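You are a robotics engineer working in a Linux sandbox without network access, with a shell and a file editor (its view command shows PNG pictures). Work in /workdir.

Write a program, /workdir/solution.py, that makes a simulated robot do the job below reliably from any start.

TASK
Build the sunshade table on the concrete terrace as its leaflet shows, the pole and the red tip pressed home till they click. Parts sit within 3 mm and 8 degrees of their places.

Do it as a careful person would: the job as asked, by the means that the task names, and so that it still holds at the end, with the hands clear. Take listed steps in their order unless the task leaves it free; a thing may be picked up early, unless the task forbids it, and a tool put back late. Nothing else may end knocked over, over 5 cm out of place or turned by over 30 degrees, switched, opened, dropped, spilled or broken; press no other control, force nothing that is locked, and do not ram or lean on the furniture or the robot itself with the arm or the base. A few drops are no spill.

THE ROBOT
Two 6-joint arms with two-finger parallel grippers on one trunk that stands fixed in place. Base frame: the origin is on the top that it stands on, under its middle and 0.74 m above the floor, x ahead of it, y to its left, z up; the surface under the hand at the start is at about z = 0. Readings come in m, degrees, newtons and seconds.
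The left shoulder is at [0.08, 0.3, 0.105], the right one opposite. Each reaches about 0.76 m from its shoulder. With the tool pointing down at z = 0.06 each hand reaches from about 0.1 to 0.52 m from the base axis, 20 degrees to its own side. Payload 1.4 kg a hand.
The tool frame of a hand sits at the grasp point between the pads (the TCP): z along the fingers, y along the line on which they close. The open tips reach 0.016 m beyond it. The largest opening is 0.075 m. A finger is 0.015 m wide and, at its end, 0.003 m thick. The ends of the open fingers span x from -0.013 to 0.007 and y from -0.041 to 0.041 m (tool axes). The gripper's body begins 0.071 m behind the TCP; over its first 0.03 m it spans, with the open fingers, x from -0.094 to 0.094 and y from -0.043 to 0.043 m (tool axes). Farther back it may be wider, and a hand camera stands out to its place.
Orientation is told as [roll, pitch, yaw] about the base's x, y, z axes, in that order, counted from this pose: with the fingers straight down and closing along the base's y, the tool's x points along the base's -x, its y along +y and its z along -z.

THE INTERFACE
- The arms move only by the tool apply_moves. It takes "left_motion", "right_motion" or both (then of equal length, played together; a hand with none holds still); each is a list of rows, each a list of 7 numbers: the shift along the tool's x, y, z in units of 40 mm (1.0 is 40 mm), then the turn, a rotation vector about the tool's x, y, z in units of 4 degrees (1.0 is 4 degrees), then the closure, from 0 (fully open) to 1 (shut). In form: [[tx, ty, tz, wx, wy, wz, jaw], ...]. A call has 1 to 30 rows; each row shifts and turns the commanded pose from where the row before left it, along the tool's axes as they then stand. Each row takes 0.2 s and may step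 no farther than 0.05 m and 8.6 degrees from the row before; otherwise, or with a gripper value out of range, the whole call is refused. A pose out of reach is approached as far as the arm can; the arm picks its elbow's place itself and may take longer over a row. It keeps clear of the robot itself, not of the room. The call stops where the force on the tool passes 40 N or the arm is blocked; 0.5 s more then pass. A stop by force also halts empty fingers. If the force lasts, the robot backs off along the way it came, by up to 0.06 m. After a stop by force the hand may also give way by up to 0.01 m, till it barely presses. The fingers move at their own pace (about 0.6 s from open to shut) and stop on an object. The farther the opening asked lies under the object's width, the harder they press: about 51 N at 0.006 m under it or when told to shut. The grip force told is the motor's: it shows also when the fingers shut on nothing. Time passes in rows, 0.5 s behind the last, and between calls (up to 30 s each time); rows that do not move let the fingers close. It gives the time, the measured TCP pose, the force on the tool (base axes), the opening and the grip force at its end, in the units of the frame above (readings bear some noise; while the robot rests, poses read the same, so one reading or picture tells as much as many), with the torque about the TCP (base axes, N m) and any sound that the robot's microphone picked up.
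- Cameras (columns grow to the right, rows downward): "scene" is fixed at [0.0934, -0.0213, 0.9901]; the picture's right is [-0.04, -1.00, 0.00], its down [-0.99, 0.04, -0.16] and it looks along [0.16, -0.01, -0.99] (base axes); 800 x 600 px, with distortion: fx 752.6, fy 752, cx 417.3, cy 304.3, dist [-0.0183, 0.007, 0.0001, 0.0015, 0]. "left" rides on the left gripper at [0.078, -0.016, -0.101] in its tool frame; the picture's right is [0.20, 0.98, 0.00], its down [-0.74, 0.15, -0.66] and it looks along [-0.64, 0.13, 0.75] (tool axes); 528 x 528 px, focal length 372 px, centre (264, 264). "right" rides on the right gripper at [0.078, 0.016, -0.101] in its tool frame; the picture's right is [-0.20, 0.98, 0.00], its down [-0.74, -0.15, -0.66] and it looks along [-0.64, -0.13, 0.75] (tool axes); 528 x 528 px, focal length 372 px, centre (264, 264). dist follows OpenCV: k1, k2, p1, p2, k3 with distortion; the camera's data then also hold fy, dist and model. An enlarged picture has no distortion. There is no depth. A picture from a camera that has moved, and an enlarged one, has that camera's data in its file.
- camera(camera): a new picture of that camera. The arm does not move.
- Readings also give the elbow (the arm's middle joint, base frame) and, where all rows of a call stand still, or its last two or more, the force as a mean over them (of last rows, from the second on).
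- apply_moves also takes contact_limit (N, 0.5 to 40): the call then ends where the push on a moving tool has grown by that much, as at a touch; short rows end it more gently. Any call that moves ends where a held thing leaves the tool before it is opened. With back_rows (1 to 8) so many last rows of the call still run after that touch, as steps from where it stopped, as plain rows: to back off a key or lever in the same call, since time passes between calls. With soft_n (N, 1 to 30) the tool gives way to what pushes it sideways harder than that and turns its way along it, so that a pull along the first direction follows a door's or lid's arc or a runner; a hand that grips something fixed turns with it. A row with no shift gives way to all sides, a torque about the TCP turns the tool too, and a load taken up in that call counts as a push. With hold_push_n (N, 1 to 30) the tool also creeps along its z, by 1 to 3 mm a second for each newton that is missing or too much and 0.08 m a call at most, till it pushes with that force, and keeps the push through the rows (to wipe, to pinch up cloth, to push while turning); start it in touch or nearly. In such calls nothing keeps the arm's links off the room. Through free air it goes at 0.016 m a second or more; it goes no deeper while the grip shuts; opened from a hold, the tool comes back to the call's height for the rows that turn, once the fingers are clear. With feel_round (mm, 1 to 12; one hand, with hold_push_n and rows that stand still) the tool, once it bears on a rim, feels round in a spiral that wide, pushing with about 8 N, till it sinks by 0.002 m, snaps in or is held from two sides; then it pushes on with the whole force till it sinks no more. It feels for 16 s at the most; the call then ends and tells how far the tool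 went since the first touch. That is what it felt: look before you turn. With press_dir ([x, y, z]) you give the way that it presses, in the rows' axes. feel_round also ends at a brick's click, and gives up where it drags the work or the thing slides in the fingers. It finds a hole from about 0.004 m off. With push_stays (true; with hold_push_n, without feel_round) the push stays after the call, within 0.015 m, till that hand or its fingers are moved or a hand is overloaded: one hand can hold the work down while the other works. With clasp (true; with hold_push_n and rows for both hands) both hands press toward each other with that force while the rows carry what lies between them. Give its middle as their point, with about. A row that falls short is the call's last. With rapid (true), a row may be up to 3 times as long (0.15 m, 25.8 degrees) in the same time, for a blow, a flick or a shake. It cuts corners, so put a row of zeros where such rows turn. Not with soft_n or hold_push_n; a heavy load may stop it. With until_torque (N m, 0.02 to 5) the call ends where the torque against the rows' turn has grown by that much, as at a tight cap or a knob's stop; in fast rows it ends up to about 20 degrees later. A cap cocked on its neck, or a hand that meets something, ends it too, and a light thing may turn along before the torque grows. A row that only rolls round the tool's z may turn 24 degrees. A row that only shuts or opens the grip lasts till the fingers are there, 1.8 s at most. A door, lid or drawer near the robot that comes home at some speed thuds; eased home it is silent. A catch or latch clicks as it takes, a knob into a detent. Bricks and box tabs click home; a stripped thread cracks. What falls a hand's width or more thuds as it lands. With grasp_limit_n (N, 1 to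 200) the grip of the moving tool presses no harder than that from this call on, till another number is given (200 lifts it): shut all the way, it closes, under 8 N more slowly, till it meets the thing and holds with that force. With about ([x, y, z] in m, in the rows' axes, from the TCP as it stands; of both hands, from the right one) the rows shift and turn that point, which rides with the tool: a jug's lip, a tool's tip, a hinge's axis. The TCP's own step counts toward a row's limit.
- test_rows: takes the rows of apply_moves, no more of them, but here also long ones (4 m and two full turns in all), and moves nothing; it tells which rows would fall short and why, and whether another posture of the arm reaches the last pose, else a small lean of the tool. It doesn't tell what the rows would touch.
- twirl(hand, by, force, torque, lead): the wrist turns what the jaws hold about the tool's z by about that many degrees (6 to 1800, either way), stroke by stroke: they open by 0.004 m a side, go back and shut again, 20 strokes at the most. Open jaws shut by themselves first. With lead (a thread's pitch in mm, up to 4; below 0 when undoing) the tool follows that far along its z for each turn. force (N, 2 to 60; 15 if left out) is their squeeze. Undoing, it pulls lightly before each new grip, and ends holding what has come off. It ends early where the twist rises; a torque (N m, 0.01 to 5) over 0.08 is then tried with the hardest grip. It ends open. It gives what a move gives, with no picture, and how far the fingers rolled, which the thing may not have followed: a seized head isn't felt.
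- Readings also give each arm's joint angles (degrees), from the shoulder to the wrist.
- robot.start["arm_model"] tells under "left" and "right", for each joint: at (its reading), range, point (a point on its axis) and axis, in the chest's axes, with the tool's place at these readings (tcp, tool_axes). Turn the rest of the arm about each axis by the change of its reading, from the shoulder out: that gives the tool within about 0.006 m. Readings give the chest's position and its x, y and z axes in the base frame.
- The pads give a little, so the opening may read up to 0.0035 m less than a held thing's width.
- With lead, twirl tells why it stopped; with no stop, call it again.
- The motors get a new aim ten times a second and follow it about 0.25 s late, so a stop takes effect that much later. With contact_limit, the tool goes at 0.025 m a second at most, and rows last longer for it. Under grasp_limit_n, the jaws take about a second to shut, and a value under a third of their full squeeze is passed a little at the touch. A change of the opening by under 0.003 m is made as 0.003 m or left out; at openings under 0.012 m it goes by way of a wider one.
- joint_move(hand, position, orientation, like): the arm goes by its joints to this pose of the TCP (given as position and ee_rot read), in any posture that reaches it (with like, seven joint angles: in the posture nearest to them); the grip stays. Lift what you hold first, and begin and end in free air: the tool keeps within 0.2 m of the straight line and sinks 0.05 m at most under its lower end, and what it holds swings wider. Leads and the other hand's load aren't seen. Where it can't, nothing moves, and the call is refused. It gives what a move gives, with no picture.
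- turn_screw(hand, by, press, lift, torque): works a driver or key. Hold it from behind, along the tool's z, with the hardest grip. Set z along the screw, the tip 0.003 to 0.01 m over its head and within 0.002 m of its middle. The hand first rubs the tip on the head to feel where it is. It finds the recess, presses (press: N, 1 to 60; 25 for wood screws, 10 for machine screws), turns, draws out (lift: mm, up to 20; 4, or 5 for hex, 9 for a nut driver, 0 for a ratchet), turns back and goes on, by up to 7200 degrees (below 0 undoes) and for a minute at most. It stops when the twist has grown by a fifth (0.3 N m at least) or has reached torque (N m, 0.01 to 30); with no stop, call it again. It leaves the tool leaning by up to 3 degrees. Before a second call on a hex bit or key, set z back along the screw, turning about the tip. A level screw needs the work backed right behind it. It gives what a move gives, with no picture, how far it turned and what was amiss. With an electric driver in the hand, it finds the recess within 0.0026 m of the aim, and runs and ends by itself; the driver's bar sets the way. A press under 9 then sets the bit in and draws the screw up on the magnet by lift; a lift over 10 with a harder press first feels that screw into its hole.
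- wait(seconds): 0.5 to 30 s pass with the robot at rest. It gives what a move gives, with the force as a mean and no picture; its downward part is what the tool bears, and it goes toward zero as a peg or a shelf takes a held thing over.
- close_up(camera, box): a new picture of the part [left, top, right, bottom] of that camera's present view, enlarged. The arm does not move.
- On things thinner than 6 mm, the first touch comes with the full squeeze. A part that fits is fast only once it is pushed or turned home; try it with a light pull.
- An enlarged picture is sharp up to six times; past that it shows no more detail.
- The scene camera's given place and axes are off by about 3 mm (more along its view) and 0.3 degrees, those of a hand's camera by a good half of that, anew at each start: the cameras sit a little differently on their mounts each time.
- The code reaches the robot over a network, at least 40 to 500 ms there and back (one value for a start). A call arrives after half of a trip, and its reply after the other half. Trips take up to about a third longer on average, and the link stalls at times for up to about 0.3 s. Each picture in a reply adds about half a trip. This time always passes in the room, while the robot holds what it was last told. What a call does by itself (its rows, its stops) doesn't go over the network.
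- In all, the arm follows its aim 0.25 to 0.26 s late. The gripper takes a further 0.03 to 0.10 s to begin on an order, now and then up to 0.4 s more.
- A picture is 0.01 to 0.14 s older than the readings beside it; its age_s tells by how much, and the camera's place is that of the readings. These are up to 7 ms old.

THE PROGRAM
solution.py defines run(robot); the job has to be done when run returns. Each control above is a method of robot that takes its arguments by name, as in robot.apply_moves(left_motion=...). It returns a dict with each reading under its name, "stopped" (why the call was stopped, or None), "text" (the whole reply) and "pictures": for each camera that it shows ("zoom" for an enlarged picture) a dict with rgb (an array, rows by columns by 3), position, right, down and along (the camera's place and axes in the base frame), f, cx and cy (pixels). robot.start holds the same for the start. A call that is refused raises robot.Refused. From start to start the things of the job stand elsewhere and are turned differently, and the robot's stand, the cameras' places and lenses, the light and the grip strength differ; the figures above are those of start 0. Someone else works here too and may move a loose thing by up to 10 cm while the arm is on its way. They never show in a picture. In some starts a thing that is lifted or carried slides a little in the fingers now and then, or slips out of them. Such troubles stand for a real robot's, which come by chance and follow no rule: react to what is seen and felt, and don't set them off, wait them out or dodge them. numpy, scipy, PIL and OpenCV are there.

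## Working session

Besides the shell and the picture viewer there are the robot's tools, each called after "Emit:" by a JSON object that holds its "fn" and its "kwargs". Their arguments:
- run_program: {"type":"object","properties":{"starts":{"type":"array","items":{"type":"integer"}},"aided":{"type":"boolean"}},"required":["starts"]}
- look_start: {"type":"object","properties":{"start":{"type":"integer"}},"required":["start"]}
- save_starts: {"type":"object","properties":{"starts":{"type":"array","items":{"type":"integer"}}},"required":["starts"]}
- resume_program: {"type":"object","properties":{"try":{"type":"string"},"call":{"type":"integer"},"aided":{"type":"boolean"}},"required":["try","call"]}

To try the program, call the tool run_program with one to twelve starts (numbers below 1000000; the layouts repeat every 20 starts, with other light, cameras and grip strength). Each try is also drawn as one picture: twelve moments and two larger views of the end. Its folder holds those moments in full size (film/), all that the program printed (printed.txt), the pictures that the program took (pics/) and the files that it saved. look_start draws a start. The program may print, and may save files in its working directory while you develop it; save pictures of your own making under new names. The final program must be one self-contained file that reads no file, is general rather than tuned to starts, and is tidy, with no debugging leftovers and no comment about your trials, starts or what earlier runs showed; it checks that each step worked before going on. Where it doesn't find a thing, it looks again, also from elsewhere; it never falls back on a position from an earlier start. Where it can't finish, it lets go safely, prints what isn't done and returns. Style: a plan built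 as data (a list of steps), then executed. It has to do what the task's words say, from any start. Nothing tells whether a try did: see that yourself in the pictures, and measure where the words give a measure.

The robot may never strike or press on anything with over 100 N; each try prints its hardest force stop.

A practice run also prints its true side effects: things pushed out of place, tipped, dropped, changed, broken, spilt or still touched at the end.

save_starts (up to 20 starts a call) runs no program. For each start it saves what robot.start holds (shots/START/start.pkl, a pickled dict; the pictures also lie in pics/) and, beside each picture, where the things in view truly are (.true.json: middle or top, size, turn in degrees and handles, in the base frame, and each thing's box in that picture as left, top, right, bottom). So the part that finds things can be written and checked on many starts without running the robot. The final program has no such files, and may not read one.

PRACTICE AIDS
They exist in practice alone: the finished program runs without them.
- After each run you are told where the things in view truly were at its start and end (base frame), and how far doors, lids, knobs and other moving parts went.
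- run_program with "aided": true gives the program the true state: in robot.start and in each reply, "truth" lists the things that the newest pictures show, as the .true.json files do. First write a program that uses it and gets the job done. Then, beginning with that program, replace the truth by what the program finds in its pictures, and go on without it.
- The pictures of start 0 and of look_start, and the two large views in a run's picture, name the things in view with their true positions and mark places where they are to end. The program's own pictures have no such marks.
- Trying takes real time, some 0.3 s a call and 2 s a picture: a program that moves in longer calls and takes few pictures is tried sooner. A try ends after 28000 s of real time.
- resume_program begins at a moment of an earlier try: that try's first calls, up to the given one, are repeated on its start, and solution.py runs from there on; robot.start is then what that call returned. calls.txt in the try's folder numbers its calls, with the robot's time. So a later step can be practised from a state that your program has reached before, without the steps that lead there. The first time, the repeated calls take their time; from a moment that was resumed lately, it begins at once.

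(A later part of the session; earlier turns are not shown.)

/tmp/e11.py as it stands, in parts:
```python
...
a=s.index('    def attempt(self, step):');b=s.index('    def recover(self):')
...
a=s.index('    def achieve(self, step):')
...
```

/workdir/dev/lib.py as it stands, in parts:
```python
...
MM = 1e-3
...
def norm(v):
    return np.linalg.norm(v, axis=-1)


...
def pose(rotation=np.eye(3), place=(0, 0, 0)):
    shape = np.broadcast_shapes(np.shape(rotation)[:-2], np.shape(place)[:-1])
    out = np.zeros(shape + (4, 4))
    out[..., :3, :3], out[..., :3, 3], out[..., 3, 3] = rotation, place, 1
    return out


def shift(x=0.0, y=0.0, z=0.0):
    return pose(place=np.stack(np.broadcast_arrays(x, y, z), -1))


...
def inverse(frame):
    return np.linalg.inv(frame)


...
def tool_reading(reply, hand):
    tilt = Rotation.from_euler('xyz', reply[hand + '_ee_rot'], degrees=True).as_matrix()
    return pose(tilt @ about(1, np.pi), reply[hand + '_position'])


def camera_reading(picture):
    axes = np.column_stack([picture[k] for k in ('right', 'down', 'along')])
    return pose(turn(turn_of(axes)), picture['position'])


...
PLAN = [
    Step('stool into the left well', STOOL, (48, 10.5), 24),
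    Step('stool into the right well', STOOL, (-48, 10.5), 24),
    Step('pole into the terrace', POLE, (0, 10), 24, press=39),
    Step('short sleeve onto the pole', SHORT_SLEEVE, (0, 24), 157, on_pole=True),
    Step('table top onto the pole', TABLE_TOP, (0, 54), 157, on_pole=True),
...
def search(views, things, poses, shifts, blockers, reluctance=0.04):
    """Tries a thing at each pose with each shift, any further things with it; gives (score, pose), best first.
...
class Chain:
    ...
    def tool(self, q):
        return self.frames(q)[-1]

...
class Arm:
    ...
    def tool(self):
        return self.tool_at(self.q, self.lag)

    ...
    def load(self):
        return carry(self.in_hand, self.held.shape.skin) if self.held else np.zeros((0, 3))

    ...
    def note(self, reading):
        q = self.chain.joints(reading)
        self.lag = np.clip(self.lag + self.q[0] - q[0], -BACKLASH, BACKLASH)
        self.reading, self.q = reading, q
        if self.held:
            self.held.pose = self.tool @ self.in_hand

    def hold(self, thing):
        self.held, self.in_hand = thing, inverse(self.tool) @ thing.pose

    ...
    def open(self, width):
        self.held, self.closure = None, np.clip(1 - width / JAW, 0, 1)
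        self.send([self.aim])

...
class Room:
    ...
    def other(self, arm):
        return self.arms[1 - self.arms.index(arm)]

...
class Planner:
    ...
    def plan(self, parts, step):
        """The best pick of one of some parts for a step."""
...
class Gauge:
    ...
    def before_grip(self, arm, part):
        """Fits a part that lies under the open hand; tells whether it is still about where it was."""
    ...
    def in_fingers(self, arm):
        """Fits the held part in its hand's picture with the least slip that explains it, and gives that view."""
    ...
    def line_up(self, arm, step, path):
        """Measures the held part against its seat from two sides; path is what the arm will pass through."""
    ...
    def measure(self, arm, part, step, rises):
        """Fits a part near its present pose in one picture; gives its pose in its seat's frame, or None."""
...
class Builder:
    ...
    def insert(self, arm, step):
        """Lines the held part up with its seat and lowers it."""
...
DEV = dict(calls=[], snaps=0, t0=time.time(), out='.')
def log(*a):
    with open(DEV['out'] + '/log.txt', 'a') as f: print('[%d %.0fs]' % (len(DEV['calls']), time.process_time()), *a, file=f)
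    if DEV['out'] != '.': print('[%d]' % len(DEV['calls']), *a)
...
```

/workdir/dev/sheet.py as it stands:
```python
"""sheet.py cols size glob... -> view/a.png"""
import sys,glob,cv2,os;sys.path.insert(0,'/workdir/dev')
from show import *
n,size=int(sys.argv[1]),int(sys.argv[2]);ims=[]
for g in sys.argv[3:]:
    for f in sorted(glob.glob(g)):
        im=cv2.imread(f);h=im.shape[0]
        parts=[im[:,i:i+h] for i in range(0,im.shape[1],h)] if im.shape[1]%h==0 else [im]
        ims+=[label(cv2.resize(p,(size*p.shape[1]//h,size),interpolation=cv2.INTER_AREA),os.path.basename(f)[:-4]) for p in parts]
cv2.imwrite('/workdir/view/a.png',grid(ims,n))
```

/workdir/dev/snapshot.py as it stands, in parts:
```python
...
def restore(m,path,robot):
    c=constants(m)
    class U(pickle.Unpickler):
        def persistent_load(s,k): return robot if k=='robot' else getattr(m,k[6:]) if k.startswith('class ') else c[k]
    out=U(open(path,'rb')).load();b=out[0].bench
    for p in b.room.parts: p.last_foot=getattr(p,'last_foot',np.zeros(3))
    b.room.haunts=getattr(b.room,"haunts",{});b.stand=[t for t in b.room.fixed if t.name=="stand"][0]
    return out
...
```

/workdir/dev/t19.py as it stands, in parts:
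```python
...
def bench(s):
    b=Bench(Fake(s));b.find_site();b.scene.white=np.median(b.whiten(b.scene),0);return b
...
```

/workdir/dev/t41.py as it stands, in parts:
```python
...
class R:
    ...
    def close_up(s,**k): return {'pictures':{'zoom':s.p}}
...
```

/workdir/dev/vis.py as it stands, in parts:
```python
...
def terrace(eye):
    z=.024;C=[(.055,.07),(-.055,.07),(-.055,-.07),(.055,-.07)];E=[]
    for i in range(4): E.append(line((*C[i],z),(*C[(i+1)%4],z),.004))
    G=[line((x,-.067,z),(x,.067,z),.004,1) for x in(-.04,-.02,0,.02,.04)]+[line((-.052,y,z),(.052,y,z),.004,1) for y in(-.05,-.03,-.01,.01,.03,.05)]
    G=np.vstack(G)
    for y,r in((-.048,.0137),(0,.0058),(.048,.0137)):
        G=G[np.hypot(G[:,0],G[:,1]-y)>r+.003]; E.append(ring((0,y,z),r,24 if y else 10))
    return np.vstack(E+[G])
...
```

View /workdir/view/a.png

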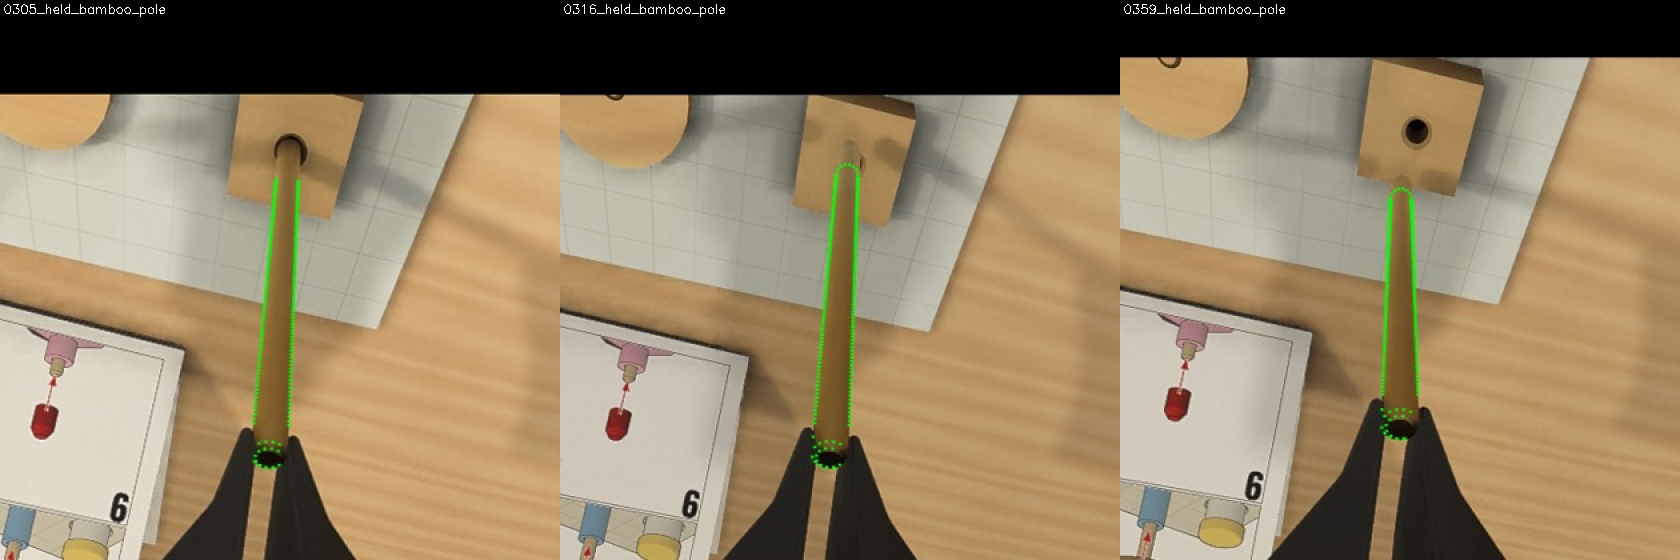

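```bash
cd /workdir && cat > dev/t42.py <<'EOF'
import glob,re,sys,numpy as np,collections
np.set_printoptions(precision=1,suppress=True)
cnt=collections.Counter()
for f in sorted(sum((glob.glob('runs/%s_*/log.txt'%a) for a in sys.argv[1:]),[])):
    L=open(f).read().splitlines()
    for i,l in enumerate(L):
        m=re.search(r'in hand \[(.*?)\] \[(.*?)\]',l)
        if m:
            d,r=(np.array(g.split(),float) for g in m.groups())
            j=i-1;sup=[]
            while 'support' in L[j] and L[j].split()[0]==l.split()[0]: sup.insert(0,L[j].split()[-3]);j-=1
            name=' '.join(L[i-1].split()[3:-3]);cnt[name,len(sup)]+=1
            if np.linalg.norm(d)>5 or np.linalg.norm(r)>5: print(f[5:-8],l.split()[0],name,sup,d,r)
print(sorted(cnt.items()))
EOF
python3 dev/t42.py 021 022 023 024 025 026 028
```

```text
021_start0 [605 long pink sleeve ['0.71'] [-2.5  0.2 -1.5] [-0.3  8.8  0.2]
021_start0 [615 long pink sleeve ['0.68', '0.90'] [-2.9 -0.7  7.2] [-0.5 -1.3  0.3]
021_start1 [333 short blue sleeve ['0.86'] [ 0.2  0.7 -0.9] [-0.2  7.7  0.2]
021_start1 [336 short blue sleeve ['1.00'] [-0.2 -0.3  0.4] [ 0.4 -6.4 -0.5]
021_start1 [604 small canopy ['0.64', '0.78'] [ 2.1  0.5 -5.9] [0.6 0.7 1.4]
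021_start12 [245 bamboo pole ['0.68', '0.63'] [-4.   0.8  4.4] [-0.1 -2.1  0. ]
021_start12 [744 red tip ['0.89'] [ 0.2  0.2 -0.7] [-0.3  5.7  0.2]
021_start14 [482 long pink sleeve ['0.92'] [-1.2 -1.3 -1.8] [-0.4  5.1  0.3]
021_start14 [917 red tip ['0.82'] [ 1.3 -0.3  1. ] [  0.1 -15.5  -0. ]
021_start14 [935 red tip ['0.70'] [ 0.6 -0.3  0.5] [ 0.8 -7.1 -0.1]
021_start14 [980 red tip ['0.73'] [ 1.5 -1.3  0.7] [ -0.3 -13.3   0.1]
021_start14 [1029 red tip ['0.85'] [-0.9 -0.7 -1.1] [-0.   6.3  0.3]
021_start14 [1032 red tip ['0.89'] [ 0.1 -0.2  1. ] [ 0.1 -6.2 -0.5]
021_start15 [215 stool ['0.96'] [ 0.8 -0.3 -0.5] [-0.1  5.2 -0. ]
021_start15 [291 bamboo pole ['0.68', '0.72'] [-0.7  0.3  7.3] [ 0.1 -0.1 -0.1]
021_start17 [242 stool ['0.64', '0.53', '0.69'] [-7.8 -0.7  5.9] [ 0.1 -6.  -0.3]
021_start17 [281 stool ['0.85'] [ 1.3  0.1 -0.8] [-0.1  7.8 -0.1]
021_start17 [370 bamboo pole ['0.69', '0.69'] [-4.4  1.5  5. ] [ 0.3  2.3 -0.2]
021_start17 [646 long pink sleeve ['0.64', '0.81'] [-4.  -0.9  6. ] [-0.1  4.9  0.1]
021_start18 [774 red tip ['0.70', '0.64'] [-2.6  0.4  1.5] [ 0.2 16.9 -0.2]
021_start18 [849 red tip ['0.40', '0.60'] [0.1 0.9 4.3] [ -0.  -19.3   0.1]
021_start18 [951 red tip ['0.81'] [0.5 0.  0.2] [ -0.3 -12.8   0.5]
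021_start19 [336 bamboo pole ['0.82'] [-0.  -0.3 -0.5] [ 0.8 10.5 -0.5]
021_start19 [338 bamboo pole ['0.78'] [-1.9  0.2 -0.9] [ -0.8 -11.1   0.5]
021_start19 [401 short blue sleeve ['0.88'] [-0.1 -0.8 -2. ] [ 0.7  5.7 -0.8]
021_start19 [567 long pink sleeve ['0.80'] [-1.7 -0.3 -1.4] [-0.5  5.9  0.5]
021_start2 [265 bamboo pole ['0.54', '0.58'] [-5.6  0.9  4.8] [-0.  -0.1  0. ]
021_start2 [774 red tip ['0.63', '0.60'] [-1.7 -1.4  3.3] [0.  6.1 0.1]
022_start15 [1191 red tip ['0.59', '0.90'] [ 0.1  0.  -0.2] [ 0.1  5.2 -0.1]
022_start15 [1234 red tip ['0.50', '0.70', '0.65', '0.56'] [-0.3 -0.6  0. ] [  0.7 -12.1  -0.2]
023_start27 [248 bamboo pole ['0.66', '0.65', '0.82', '0.82'] [-2.7  0.7  6.7] [-0.2 -0.3  0.1]
023_start31 [163 stool ['0.63', '0.64', '0.85', '0.74'] [-10.2  -0.4   1.3] [-0.  -3.6  0.2]
023_start32 [879 red tip ['0.42', '0.56', '0.66', '0.72'] [ 8.8  0.9 -7.7] [  0.5 -32.6  -0.1]
023_start33 [542 large canopy ['0.94'] [ 0.6 -0.2 -0. ] [ 1.8 -0.2  4.8]
024_start25 [221 stool ['0.68', '0.71', '0.84', '0.86'] [-0.3  0.1 -1.7] [ 0.6 -5.3 -0.9]
024_start39 [811 red tip ['0.67', '0.88'] [ 0.9 -0.3 -0.5] [-0.1 -5.1  0.2]
025_start40 [852 red tip ['0.54', '0.84'] [ 0.4 -0.2 -0.4] [ 0.2  6.5 -0.3]
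025_start52 [482 long pink sleeve ['0.70', '0.99'] [-1.9 -0.3 -2.4] [ 0.2  7.5 -0.2]
026_start51 [851 red tip ['0.57', '0.82'] [ 0.5 -0.1 -0.5] [ 0.   9.6 -0. ]
[(('bamboo pole', 1), 103), (('bamboo pole', 2), 10), (('bamboo pole', 4), 10), (('large canopy', 1), 111), (('long pink sleeve', 1), 104), (('long pink sleeve', 2), 4), (('red tip', 1), 246), (('red tip', 2), 8), (('red tip', 4), 6), (('round table top', 1), 117), (('short blue sleeve', 1), 111), (('small canopy', 1), 105), (('small canopy', 2), 1), (('stool', 1), 302), (('stool', 2), 3), (('stool', 3), 1), (('stool', 4), 6)]
```

```bash
cd /workdir && cat > solution.py <<'EOF'
def run(robot):
    s = robot.start
    print({k: v for k, v in s.items() if k.startswith('left') and 'joint' not in k})
    r = robot.close_up(camera='right', box=[100, 0, 400, 300])
    print([t for t in r['truth'] if t['name'] in ('round table top', 'bamboo pole', 'concrete terrace')])
    r = robot.camera(camera='left')
    r = robot.close_up(camera='scene', box=[400, 240, 520, 330])
    print([t for t in r['truth'] if t['name'] in ('round table top', 'bamboo pole', 'concrete terrace')])
EOF
```

```text
(no output)
```

Emit:
{"fn": "resume_program", "kwargs": {"try": "027_start69", "call": 445, "aided": true}}

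```text
start 69: the program ran to its end; ended at 809 s after 3 calls; force stops 0; side effects: table top is still touched; picture: runs/029_start69/film.png
truly, at the start (base frame, m): toy stool middle [0.249, -0.298, 0.025], turned -146.0 degrees; toy stool middle [0.191, -0.227, 0.013], turned -78.0 degrees; short paper sleeve middle [0.282, 0.252, 0.021], turned 75.0 degrees; round table top middle [0.38, 0.12, 0.015], turned -90.0 degrees; long paper sleeve middle [0.439, 0.22, 0.031], turned 12.0 degrees; large canopy middle [0.363, -0.178, 0.027], turned 89.0 degrees; small canopy middle [0.328, -0.324, 0.02], turned 159.0 degrees; bamboo pole middle [0.385, 0.212, 0.084], turned 90.0 degrees; sunshade tip middle [0.243, 0.022, 0.013], turned 126.0 degrees; concrete terrace middle [0.33, -0.03, 0.015], turned -90.0 degrees; tower staircase middle [0.275, -0.55, 0.035], turned -90.0 degrees; sunshade work board middle [0.34, -0.03, 0.012], turned -90.0 degrees; sunshade table leaflet middle [0.592, -0.039, 0.133], turned -90.0 degrees; water chute middle [0.438, -0.617, 0.048], turned -90.0 degrees; wooden parts holder middle [0.41, -0.625, 0.044], turned -90.0 degrees; beaded lane line middle [0.375, -0.625, 0.023], turned -90.0 degrees
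truly, at the end (base frame, m): toy stool middle [0.33, 0.018, 0.029], turned -66.0 degrees; toy stool middle [0.33, -0.078, 0.029], turned 111.0 degrees; short paper sleeve middle [0.33, -0.03, 0.039], turned 59.0 degrees; round table top middle [0.329, -0.033, 0.163], turned -118.0 degrees; long paper sleeve middle [0.439, 0.22, 0.031], turned 12.0 degrees; large canopy middle [0.363, -0.178, 0.027], turned 89.0 degrees; small canopy middle [0.328, -0.324, 0.02], turned 159.0 degrees; bamboo pole middle [0.33, -0.03, 0.084], turned 40.0 degrees; sunshade tip middle [0.243, 0.022, 0.013], turned -146.0 degrees; concrete terrace middle [0.33, -0.03, 0.015], turned -90.0 degrees; sunshade work board middle [0.34, -0.03, 0.012], turned -90.0 degrees; sunshade table leaflet middle [0.592, -0.039, 0.133], turned -90.0 degrees; tower staircase middle [0.275, -0.55, 0.035], turned -90.0 degrees
{'left_position': [0.3259, -0.021, 0.172], 'left_ee_rot': [-2.9, -46.4, -46.2], 'left_wrist_force': [0.9, -0.5, 0.1], 'left_ft_torque': [-0.02, 0.0, -0.01], 'left_grip_width': 0.0512, 'left_grasp_force': 15.5, 'left_elbow': [0.073, 0.284, 0.369]}
[{'name': 'round table top', 'centre': [0.329, -0.033, 0.163], 'size': [0.056, 0.056, 0.008], 'yaw': -118.0, 'tilt': 1, 'foot_top_z': [0.158, 0.168]}, {'name': 'bamboo pole', 'centre': [0.33, -0.03, 0.084], 'size': [0.008, 0.008, 0.147], 'yaw': 40.0, 'tilt': 0, 'foot_top_z': [0.01, 0.157]}, {'name': 'concrete terrace', 'centre': [0.33, -0.03, 0.015], 'size': [0.14, 0.11, 0.018], 'yaw': -90.0, 'tilt': 0, 'foot_top_z': [0.006, 0.024]}]
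[{'name': 'round table top', 'centre': [0.329, -0.033, 0.163], 'size': [0.056, 0.056, 0.008], 'yaw': -118.0, 'tilt': 1, 'foot_top_z': [0.158, 0.168]}, {'name': 'bamboo pole', 'centre': [0.33, -0.03, 0.084], 'size': [0.008, 0.008, 0.147], 'yaw': 40.0, 'tilt': 0, 'foot_top_z': [0.01, 0.157]}, {'name': 'concrete terrace', 'centre': [0.33, -0.03, 0.015], 'size': [0.14, 0.11, 0.018], 'yaw': -90.0, 'tilt': 0, 'foot_top_z': [0.006, 0.024]}]
```

Emit:
{"fn": "resume_program", "kwargs": {"try": "027_start69", "call": 484, "aided": true}}

```text
start 69: the program ran to its end; ended at 866 s after 3 calls; force stops 0; side effects: table top is still touched; picture: runs/030_start69/film.png
truly, at the start (base frame, m): toy stool middle [0.249, -0.298, 0.025], turned -146.0 degrees; toy stool middle [0.191, -0.227, 0.013], turned -78.0 degrees; short paper sleeve middle [0.282, 0.252, 0.021], turned 75.0 degrees; round table top middle [0.38, 0.12, 0.015], turned -90.0 degrees; long paper sleeve middle [0.439, 0.22, 0.031], turned 12.0 degrees; large canopy middle [0.363, -0.178, 0.027], turned 89.0 degrees; small canopy middle [0.328, -0.324, 0.02], turned 159.0 degrees; bamboo pole middle [0.385, 0.212, 0.084], turned 90.0 degrees; sunshade tip middle [0.243, 0.022, 0.013], turned 126.0 degrees; concrete terrace middle [0.33, -0.03, 0.015], turned -90.0 degrees; tower staircase middle [0.275, -0.55, 0.035], turned -90.0 degrees; sunshade work board middle [0.34, -0.03, 0.012], turned -90.0 degrees; sunshade table leaflet middle [0.592, -0.039, 0.133], turned -90.0 degrees; water chute middle [0.438, -0.617, 0.048], turned -90.0 degrees; wooden parts holder middle [0.41, -0.625, 0.044], turned -90.0 degrees; beaded lane line middle [0.375, -0.625, 0.023], turned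 -90.0 degrees
truly, at the end (base frame, m): toy stool middle [0.33, 0.018, 0.029], turned -66.0 degrees; toy stool middle [0.33, -0.078, 0.029], turned 111.0 degrees; short paper sleeve middle [0.33, -0.03, 0.039], turned 59.0 degrees; round table top middle [0.335, -0.036, 0.165], turned -118.0 degrees; long paper sleeve middle [0.439, 0.22, 0.031], turned 12.0 degrees; large canopy middle [0.363, -0.178, 0.027], turned 89.0 degrees; small canopy middle [0.328, -0.324, 0.02], turned 159.0 degrees; bamboo pole middle [0.33, -0.03, 0.084], turned 40.0 degrees; sunshade tip middle [0.243, 0.022, 0.013], turned -146.0 degrees; concrete terrace middle [0.33, -0.03, 0.015], turned -90.0 degrees; sunshade work board middle [0.34, -0.03, 0.012], turned -90.0 degrees; sunshade table leaflet middle [0.592, -0.039, 0.133], turned -90.0 degrees; tower staircase middle [0.275, -0.55, 0.035], turned -90.0 degrees
{'left_position': [0.3294, -0.025, 0.1726], 'left_ee_rot': [-3.0, -48.5, -45.8], 'left_wrist_force': [0.2, 0.0, 0.3], 'left_ft_torque': [0.0, 0.02, 0.01], 'left_grip_width': 0.0512, 'left_grasp_force': 16.2, 'left_elbow': [0.072, 0.286, 0.3688]}
[{'name': 'round table top', 'centre': [0.334, -0.036, 0.165], 'size': [0.056, 0.056, 0.008], 'yaw': -118.0, 'tilt': 3, 'foot_top_z': [0.159, 0.171]}, {'name': 'bamboo pole', 'centre': [0.33, -0.03, 0.084], 'size': [0.008, 0.008, 0.147], 'yaw': 40.0, 'tilt': 0, 'foot_top_z': [0.01, 0.157]}, {'name': 'concrete terrace', 'centre': [0.33, -0.03, 0.015], 'size': [0.14, 0.11, 0.018], 'yaw': -90.0, 'tilt': 0, 'foot_top_z': [0.006, 0.024]}]
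[{'name': 'round table top', 'centre': [0.334, -0.036, 0.165], 'size': [0.056, 0.056, 0.008], 'yaw': -118.0, 'tilt': 3, 'foot_top_z': [0.159, 0.171]}, {'name': 'bamboo pole', 'centre': [0.33, -0.03, 0.084], 'size': [0.008, 0.008, 0.147], 'yaw': 40.0, 'tilt': 0, 'foot_top_z': [0.01, 0.157]}, {'name': 'concrete terrace', 'centre': [0.33, -0.03, 0.015], 'size': [0.14, 0.11, 0.018], 'yaw': -90.0, 'tilt': 0, 'foot_top_z': [0.006, 0.024]}]
```

```bash
cd /workdir && grep -h "of 55.6" runs/02[2-8]_*/log.txt | awk '{print $6}' | sort -n | uniq -c | awk '{printf "%s:%s ", $2,$1}'; echo; cat > dev/t43.py <<'EOF'
"""the failed table top: grip, line-up and entry check from its own pictures"""
import sys,json;sys.path.insert(0,'dev')
import lib,snapshot
from lib import *
DEV['out']='view'
def pic(k):
    f='runs/027_start69/pics/%d_zoom'%k
    p=json.load(open(f+'.json'));p['rgb']=cv2.imread(f+'.png')[...,::-1].copy();return p
class R:
    start=pickle.load(open('runs/028_start69/rec.pkl','rb'))
    def close_up(s,**k): return {'pictures':{'zoom':s.p}}
r=R()
b,(arm,part)=snapshot.restore(lib,'runs/028_start69/state/0390_before_grip.pkl',r)
helper=b.room.other(arm)
def at(a,k):
    r.p=pic(k);a.note(camera_reading(r.p)@inverse(a.bracket));DEV['calls'][:]=[0]*k
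print('terrace',b.bench.terrace.pose[:3,3]/MM)
pick=b.planner.plan([part],PLAN[4]);g=inverse(pick.part_pose)@pick.tool
print(pick.arm.hand,g[:3,3]/MM,g[:3,2]*10,g[:3,0]*10,'spread',pick.spread)
at(arm,455);b.gauge.before_grip(arm,part)
at(arm,467);arm.width=.0512;part.pose=arm.tool@inverse(g);arm.hold(part)
b.gauge.in_fingers(arm);print('in hand centre',(arm.in_hand@shift(z=.004))[:3,3]/MM)
at(arm,471)
b.room.travel=lambda a,q:at(a,476)
b.gauge.line_up(arm,PLAN[4],[arm.q]);print('in hand centre',(arm.in_hand@shift(z=.004))[:3,3]/MM)
arm.note(tool_reading({'left_position': [0.3259, -0.021, 0.172], 'left_ee_rot': [-2.9, -46.4, -46.2]},'left'))
print('believed',(part.middle-b.bench.terrace.pose[:3,3])/MM)
at(helper,489);b.gauge.measure(helper,part,PLAN[4],10*MM)
EOF
rm -f view/snap/*; python3 dev/t43.py; python3 dev/sheet.py 3 560 'view/snap/*'
```

```text
50.9:4 51.0:6 51.1:4 51.2:3 51.3:2 51.4:1 51.5:3 51.6:1 51.8:1 53.0:1 54.1:2 54.6:1 54.7:3 54.8:3 54.9:5 55.0:3 55.1:5 55.2:2 
terrace [334.1 -31.7   0. ]
[0] plan round table top left 4.9
left [-8.   4.6 15.2] [ 6.1 -3.5 -7.1] [-6.1  3.5 -7.1] spread 0.02
[455]   relook [0.3 1.3 0.1]
[455]   support round table top 0.98 0.98 99
[467]   support round table top 0.98 0.93 38
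[467]   in hand [-1.3 -0.3  0.1] [-0.2 -0.   0.1] width 51.2
in hand centre [ 0.1 -0.3 14.5]
[471]   support round table top 1.00 0.77 36
[471]   in hand [ 0.3 -0.3 -0.8] [ 0.   0.2 -0. ] width 51.2
[476]   outcomes [(4, array([ 1.6, -1. ])), (3, array([ 1.6, -0.9]))]
[476]   line up [-1.3 -0.6  8.8] tilt [ 1.6 -1. ] drift [-0.1 -0.2 -1.8] ways [ 137.  -107.6] [[95, 54], [100, 82]]
in hand centre [ 0.6 -0.4 14.6]
believed [ -0.3  -1.3 162.1]
[489]   support round table top 1.00 0.99 36
[489]   measured [  1.5  -0.7 104.2] tilt [-1.  -0.2] turn 0.5
```

View /workdir/view/a.png

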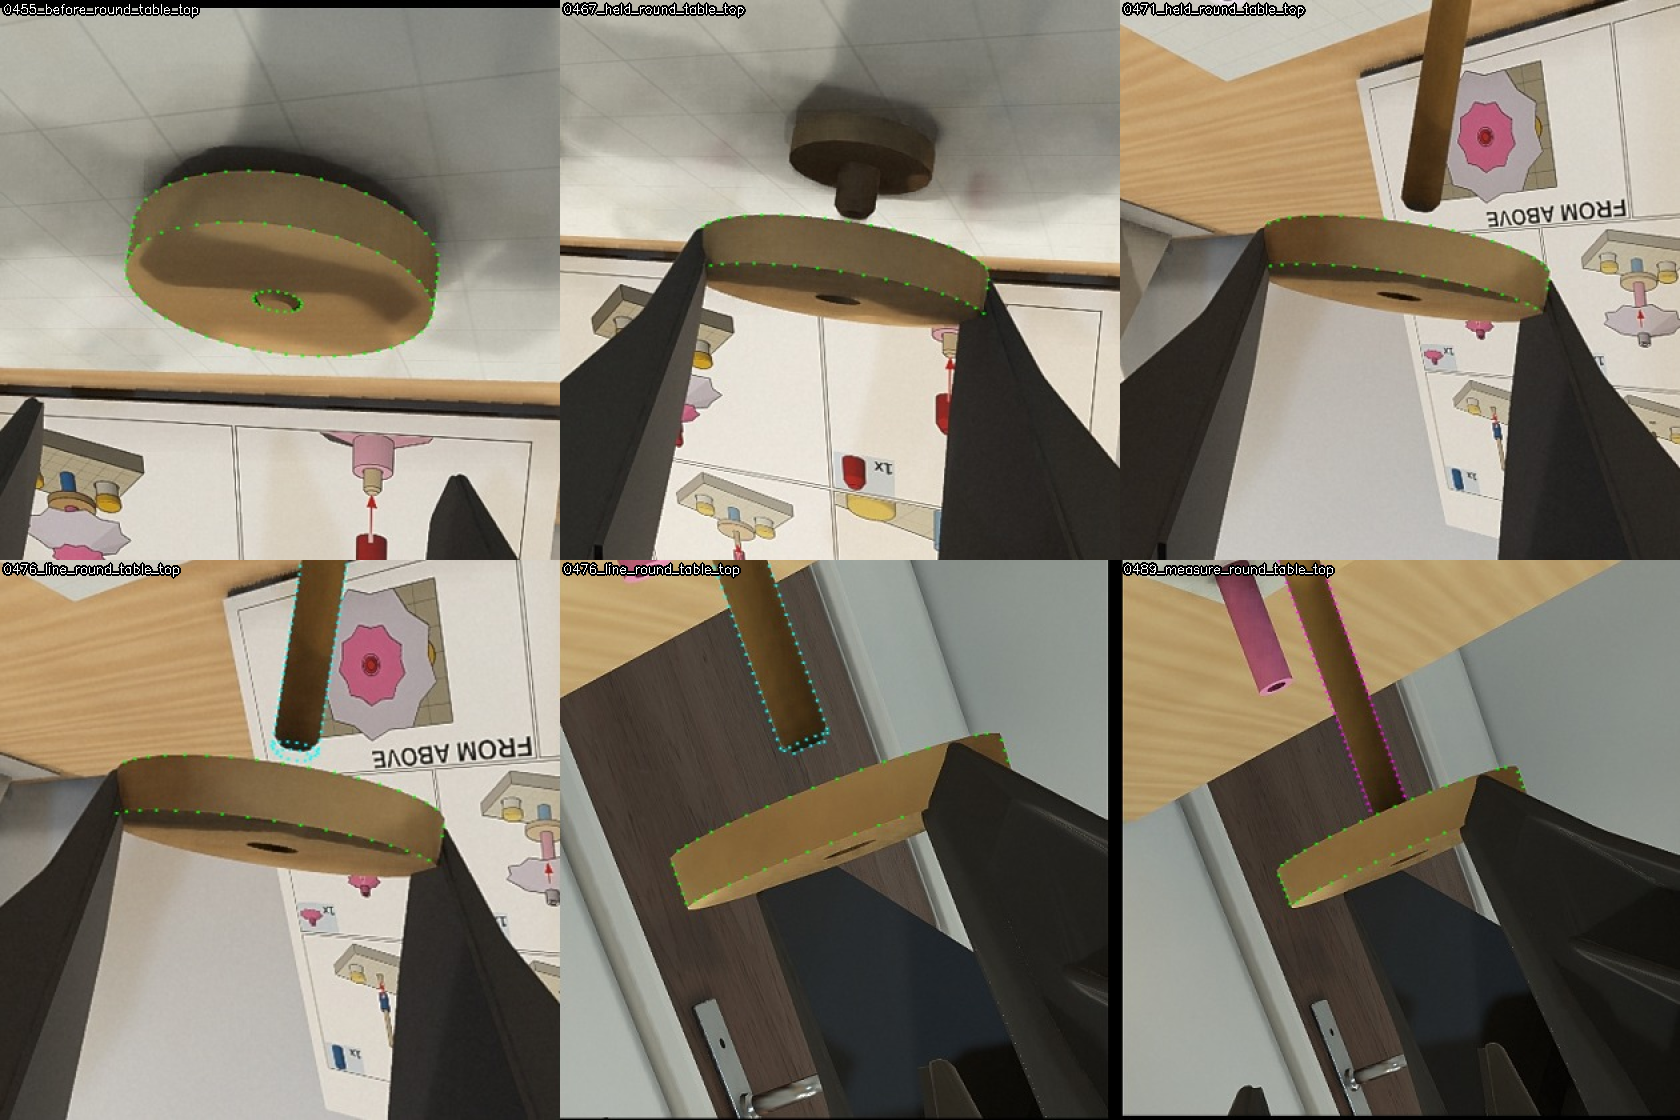

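```bash
cd /workdir && ls && wc -l src/* && cat src/80_build.py
```

```text
build.py
dev
pics
runs
shots
solution.py
src
src_023
src_025
start0
view
    23 src/00_head.py
    80 src/10_math.py
   137 src/20_shapes.py
   162 src/25_kit.py
   216 src/30_vision.py
    73 src/40_chain.py
   265 src/42_arm.py
   113 src/50_room.py
   192 src/60_setup.py
   189 src/65_find.py
   219 src/70_grasp.py
   249 src/75_sight.py
   285 src/80_build.py
  2203 total


# ---------------------------------------------------------------- building

ATTEMPTS = 8


class Builder:
    """Carries out the steps of the plan."""

    def __init__(self, robot):
        self.bench = Bench(robot)
        self.room, self.finder, self.planner = self.bench.room, Finder(self.bench), Planner(self.bench)
        self.gauge = Gauge(self.bench, self.finder)
        self.misses, self.placed = 0, None

    def holder(self):
        return next((arm for arm in self.room.arms if arm.held), None)

    def clear_off(self, arm):
        """Rises straight up till the hand and what it holds are clear of everything."""
        tools = shift(z=np.arange(0, 170, 6) * MM) @ arm.tool
        q = arm.solve(tools)
        reachable = np.logical_and.accumulate(arm.chain.slack(q) > 1 * DEG)
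        best = np.argmax(np.minimum(self.room.gap(arm, q), 12 * MM) + reachable)
        if not best:
            return
        if arm.held:
            left = arm.glide(tools[best], arm.in_hand[:3, 3], 1.2 * MM, 10 * MM, wriggles=3)
        else:
            left = arm.glide(tools[best], across=2.5 * MM, step=15 * MM)
        if left > 6 * MM:
            raise Trouble('the %s hand does not come free' % arm.hand)

    def grip(self, pick):
        """Takes hold of a part, after a last look at it."""
        arm, part = pick.arm, pick.part
        part.pose = pick.part_pose
        grasp = inverse(part.pose) @ pick.tool
        width, rise = grip_width(part.shape, grasp), self.planner.headroom(part, part.pose, pick.tool)
        self.bench.rest(self.room.other(arm))
        arm.open(width + max(pick.spread, SPREADS[0]))
        self.room.travel(arm, arm.solve(shift(z=rise) @ pick.tool))
        if not self.gauge.before_grip(arm, part):
            part.pose = pick.part_pose
            if part is not self.placed and part.seat is None:
                part.lose()
            raise Trouble('the %s is no longer where it was' % part.name)
        if pick.spread < SPREADS[0]:
            arm.open(width + pick.spread)
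        goal = part.pose @ grasp
        lowest = (carry(goal, FINGER[:, :3])[:, 2] - FINGER[:, 3]).min() - self.bench.ground(part.middle)
        goal = shift(z=max(0, 0.8 * MM - lowest)) @ goal
        across = min(1.5 * MM, pick.spread / 6)
        arm.settle(shift(z=arm.tool[2, 3] - goal[2, 3]) @ goal, across=across)
        left = arm.glide(goal, across=across, step=12 * MM)
        if left > 4 * MM:
            raise Trouble('the hand does not get down to the %s' % part.name)
        with suppress(Trouble):
            arm.shut(part.kind.squeeze)
        log('  gripped', arm.hand, 'width %.1f of %.1f' % (arm.width / MM, width / MM), 'left %.1f' % (left / MM))  #D
        if not 0.85 * width - 2.5 * MM < arm.width < width + 3 * MM:
            arm.open(width + pick.spread)
            raise Trouble('the fingers did not close on the %s' % part.name)
        off_centre = (inverse(arm.tool) @ part.pose @ shift(z=grasp[2, 3]))[1, 3]
        part.pose = pose(place=-off_centre * arm.tool[:3, 1]) @ part.pose
        arm.hold(part)

    def let_go(self, arm, frame):
        """Opens the fingers, wider where there is room high on the pole, and draws back from a part left at a pose."""
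        part = arm.held
        arm.relax(TOUCH / 2 if part.clicked else -TOUCH * (part.kind is TIP))
        arm.open(arm.width + (26 if frame[2, 3] > 80 * MM else 13) * MM)
        part.pose = frame
        self.clear_off(arm)

    def lay_down(self, arm, wanted=None):
        """Puts the held part down: at the pose wanted if it can, else wherever it goes best."""
        part = arm.held
        frame, lift = self.planner.drop_off(arm, wanted)
        self.room.travel(arm, arm.solve(shift(z=30 * MM) @ lift @ frame @ inverse(arm.in_hand)))
        with suppress(Trouble):
            self.gauge.in_fingers(arm)
        goal, foot = lift @ frame @ inverse(arm.in_hand), arm.in_hand[:3, 3]
        slotted = part.kind is POLE and frame[2, 2] > 0.7
        arm.settle(shift(z=20 * MM) @ goal, foot)
        left = arm.glide(shift(z=-2 * MM) @ goal, foot, (2 - slotted) * MM, 4 * MM, wriggles=slotted)
        if slotted and left > 8 * MM:
            raise Trouble('the pole does not go back into its stand')
        self.let_go(arm, frame)

    def take(self, pick):
        """Picks a part up, and lays it down again if the pick is to that end."""
        self.misses = 0
        self.grip(pick)
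        self.clear_off(pick.arm)
        self.gauge.in_fingers(pick.arm)
        if pick.stop is not None:
            self.lay_down(pick.arm, pick.stop)

    def fetch(self, step):
        """Gets a step's part into a hand in such a way that it can be built in."""
        for _ in range(4):
            self.take(self.planner.plan(self.finder.survey(step.kind), step))
            if self.holder():
                return
        raise Trouble('the %s does not come to lie as it should' % step.kind.name)

    def insert(self, arm, step):
        """Lines the held part up with its seat and lowers it."""
        part, helper = arm.held, self.room.other(arm)
        frame = self.planner.release(arm, step)
        hover = (POLE_TOP if step.on_pole else DECK) + HOVER

        def tool_for(height):
            return shift(z=height - frame[2, 3]) @ frame @ inverse(arm.in_hand)

        self.bench.rest(helper)
        self.room.travel(arm, arm.solve(tool_for(hover)))
        arm.settle(tool_for(hover), arm.in_hand[:3, 3])
        heights = hover + 25 * MM, hover, (hover + frame[2, 3]) / 2, frame[2, 3]
        self.gauge.line_up(arm, step, [arm.solve(tool_for(height)) for height in heights])
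        entry = (arm.in_hand @ shift(z=hover - HOVER - step.mouth * MM))[:3, 3]
        arm.settle(tool_for(hover), entry, 1 * MM, 0.7 * DEG)
        arm.glide(tool_for(step.mouth * MM + 5 * MM), entry, 1 * MM, 5 * MM)
        lead = min(7, 0.6 * (step.mouth - step.seat[1])) * MM
        arm.glide(tool_for(step.mouth * MM - lead), entry, 0.6 * MM, 2 * MM, wriggles=1 if step.press else 2)
        log('  entered, left %.1f' % (-arm.miss(tool_for(step.mouth * MM - lead), entry)[0][2] / MM))  #D
        self.gauge.check_entry(arm, step)
        if step.press and leverage(arm, arm.q) < PRESS_LEVER:
            self.press(arm, step.press)
        else:
            line = shift(*-arm.miss(tool_for(frame[2, 3]), entry)[0][:2])
            stride = (6 if step.on_pole else 2) * MM
            arm.glide(line @ tool_for(frame[2, 3]), entry, 0.8 * MM, stride, wriggles=0 if step.press else 3)
        log('  lowered, left %.1f' % (-arm.miss(tool_for(frame[2, 3]), entry)[0][2] / MM), 'drop %.0f' % (frame[2, 3] / MM - step.seat[1]), 'lever %.0f' % (leverage(arm, arm.q) / MM))  #D
        self.placed = part
        self.let_go(arm, shift(z=step.seat[1] * MM - frame[2, 3]) @ frame)

    def press(self, arm, most):
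        arm.shut(200)
        arm.held.clicked = arm.press(arm.in_hand[:3, 3], most)

    def press_from_above(self, part, step):
        """Takes a part that stands loose in its seat with the hand that can push best, and presses it."""
        self.bench.rest()
        pick = self.planner.plan_press(part)
        self.grip(pick)
        log('  lever %.0f' % (leverage(pick.arm, pick.arm.q) / MM))  #D
        self.press(pick.arm, 39)
        self.let_go(pick.arm, self.bench.terrace.pose @ seat_of(step))

    def check(self, part, step):
        """Sees to it that a part let go at its seat sits there, pressed home if need be; then it counts as built."""
        off = np.eye(4) if part.clicked else self.gauge.inspect(part, step)
        if off is None:
            expected = part.pose
            part.lose()
            try:
                self.finder.survey(part.kind)
            finally:
                self.placed, part.pose = (part, expected) if part.pose is None else (None, part.pose)
            raise Trouble('the %s is not seen at its seat' % part.name)
        if step.press and not part.clicked and upright(off):
            self.press_from_above(part, step)
            if not part.clicked:
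                raise Trouble('the %s has not clicked' % part.name)
        self.placed = None
        if not part.clicked and not seated(off, part.kind):
            self.take(self.planner.plan([part], step))
            raise Trouble('the %s did not sit as it should' % part.name)
        true_seat(part)  #D
        part.seat = seat_of(step) @ spin(heading(off[:, 0]))
        part.pose = self.bench.terrace.pose @ part.seat

    def turn_true(self, part):
        """Turns a canopy on the pole by its hub, back to its place."""
        pick, seat = self.planner.plan_press(part), self.bench.terrace.pose @ part.seat
        arm = pick.arm
        self.grip(pick)
        angle = wrap(heading(seat[:, 0]) - heading(part.pose[:, 0]), part.kind.period * DEG)
        arm.relax(TOUCH / 2)
        arm.nudge(np.zeros(3), angle * EZ, arm.in_hand[:3, 3])
        log('  turning by %.1f' % (angle / DEG), 'got %.1f' % (wrap(heading(seat[:, 0]) - heading(part.pose[:, 0]), part.kind.period * DEG) / DEG))  #D
        self.let_go(arm, seat)

    def review(self):
        """Sees to a canopy that has been turned since it was built in; a canopy over it has to come off first."""
        self.bench.rest()
        top = self.bench.built()[-1:]
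        for part in self.gauge.turned_canopies()[-1:]:
            if part.kind is LARGE_CANOPY and top[0].kind is SMALL_CANOPY:
                top[0].seat = None
                self.take(self.planner.plan(top, PLAN[-2]))
                if self.holder():
                    self.lay_down(self.holder())
            else:
                self.turn_true(part)
            raise Trouble('the %s had been turned' % part.name)

    def attempt(self, step):
        """Carries a step on from where it stands; after two misses with one grasp, the part is taken anew."""
        arm = self.holder()
        if arm and (self.misses > 1 or arm.held.kind is not step.kind):
            self.lay_down(arm)
        elif arm:
            self.bench.rest()
            self.bench.follow_terrace()
        if not self.holder() and not self.placed:
            self.review()
            self.fetch(step)
        if self.holder():
            self.misses += 1
            self.insert(self.holder(), step)
        self.check(self.placed, step)

    def free_hand(self, arm, step):
        """Gets a hand into free air after a trouble; a part that has clicked or is stuck is left where it is."""
        part = arm.held
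        if part and part.seat is not None:
            return self.let_go(arm, part.pose)
        with suppress(Trouble):
            arm.send([arm.aim] * 3)
            if part and arm.width < 0.5 * grip_width(part.shape, inverse(arm.in_hand)):
                part.lose()
                arm.open(20 * MM)
            elif part and arm.clicked:
                part.clicked, self.placed = True, part
            if not arm.held or part is not self.placed:
                return self.clear_off(arm)
        if not arm.held:
            arm.open(arm.width + 8 * MM)
            return self.clear_off(arm)
        off = inverse(self.bench.terrace.pose @ seat_of(step)) @ part.pose
        entered = norm(off[:2, 3]) < 8 * MM and off[2, 3] < (step.mouth - step.seat[1]) * MM
        if entered or part is self.placed or part.lowest() < self.bench.ground(part.middle) + 15 * MM:
            self.placed = part if entered else self.placed
            self.let_go(arm, part.pose)

    def to_do(self):
        return PLAN[len(self.bench.built()):]

    def build(self):
        """Carries out the steps of the plan in their order, with several attempts at each, and reviews the work."""
        attempts = Counter()
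        while True:
            step = (self.to_do() or PLAN[-1:])[0]
            if attempts[step.name] == ATTEMPTS:
                return
            self.planner.whim = attempts[step.name]
            attempts[step.name] += 1
            try:
                log('=====', step.name)  #D
                if not self.to_do():
                    return self.review()
                self.attempt(step)
            except (Trouble, ValueError) as trouble:
                print('%s: %s' % (step.name, trouble))
                log('TROUBLE', trouble if isinstance(trouble, Trouble) else traceback.format_exc())  #D
                for arm in self.room.arms:
                    with suppress(Trouble):
                        self.free_hand(arm, step)

    def finish(self):
        """Puts down what a hand still holds, takes both hands away from the work and tells what isn't done."""
        arm, turned = self.holder(), []
        with suppress(Exception):
            if arm:
                self.lay_down(arm)
        with suppress(Exception):
            self.bench.rest()
            turned = self.gauge.turned_canopies()
        faults = [step.name for step in self.to_do()] + ['turning the %s true' % part.name for part in turned]
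        print('Not done: ' + '; '.join(faults) if faults else 'The sunshade table is built.')


def run(robot):
    builder = Builder(robot)
    try:
        builder.bench.prepare()
        builder.build()
    except Exception as trouble:
        print('Cannot go on:', trouble)
        log(traceback.format_exc())  #D
    builder.finish()
```

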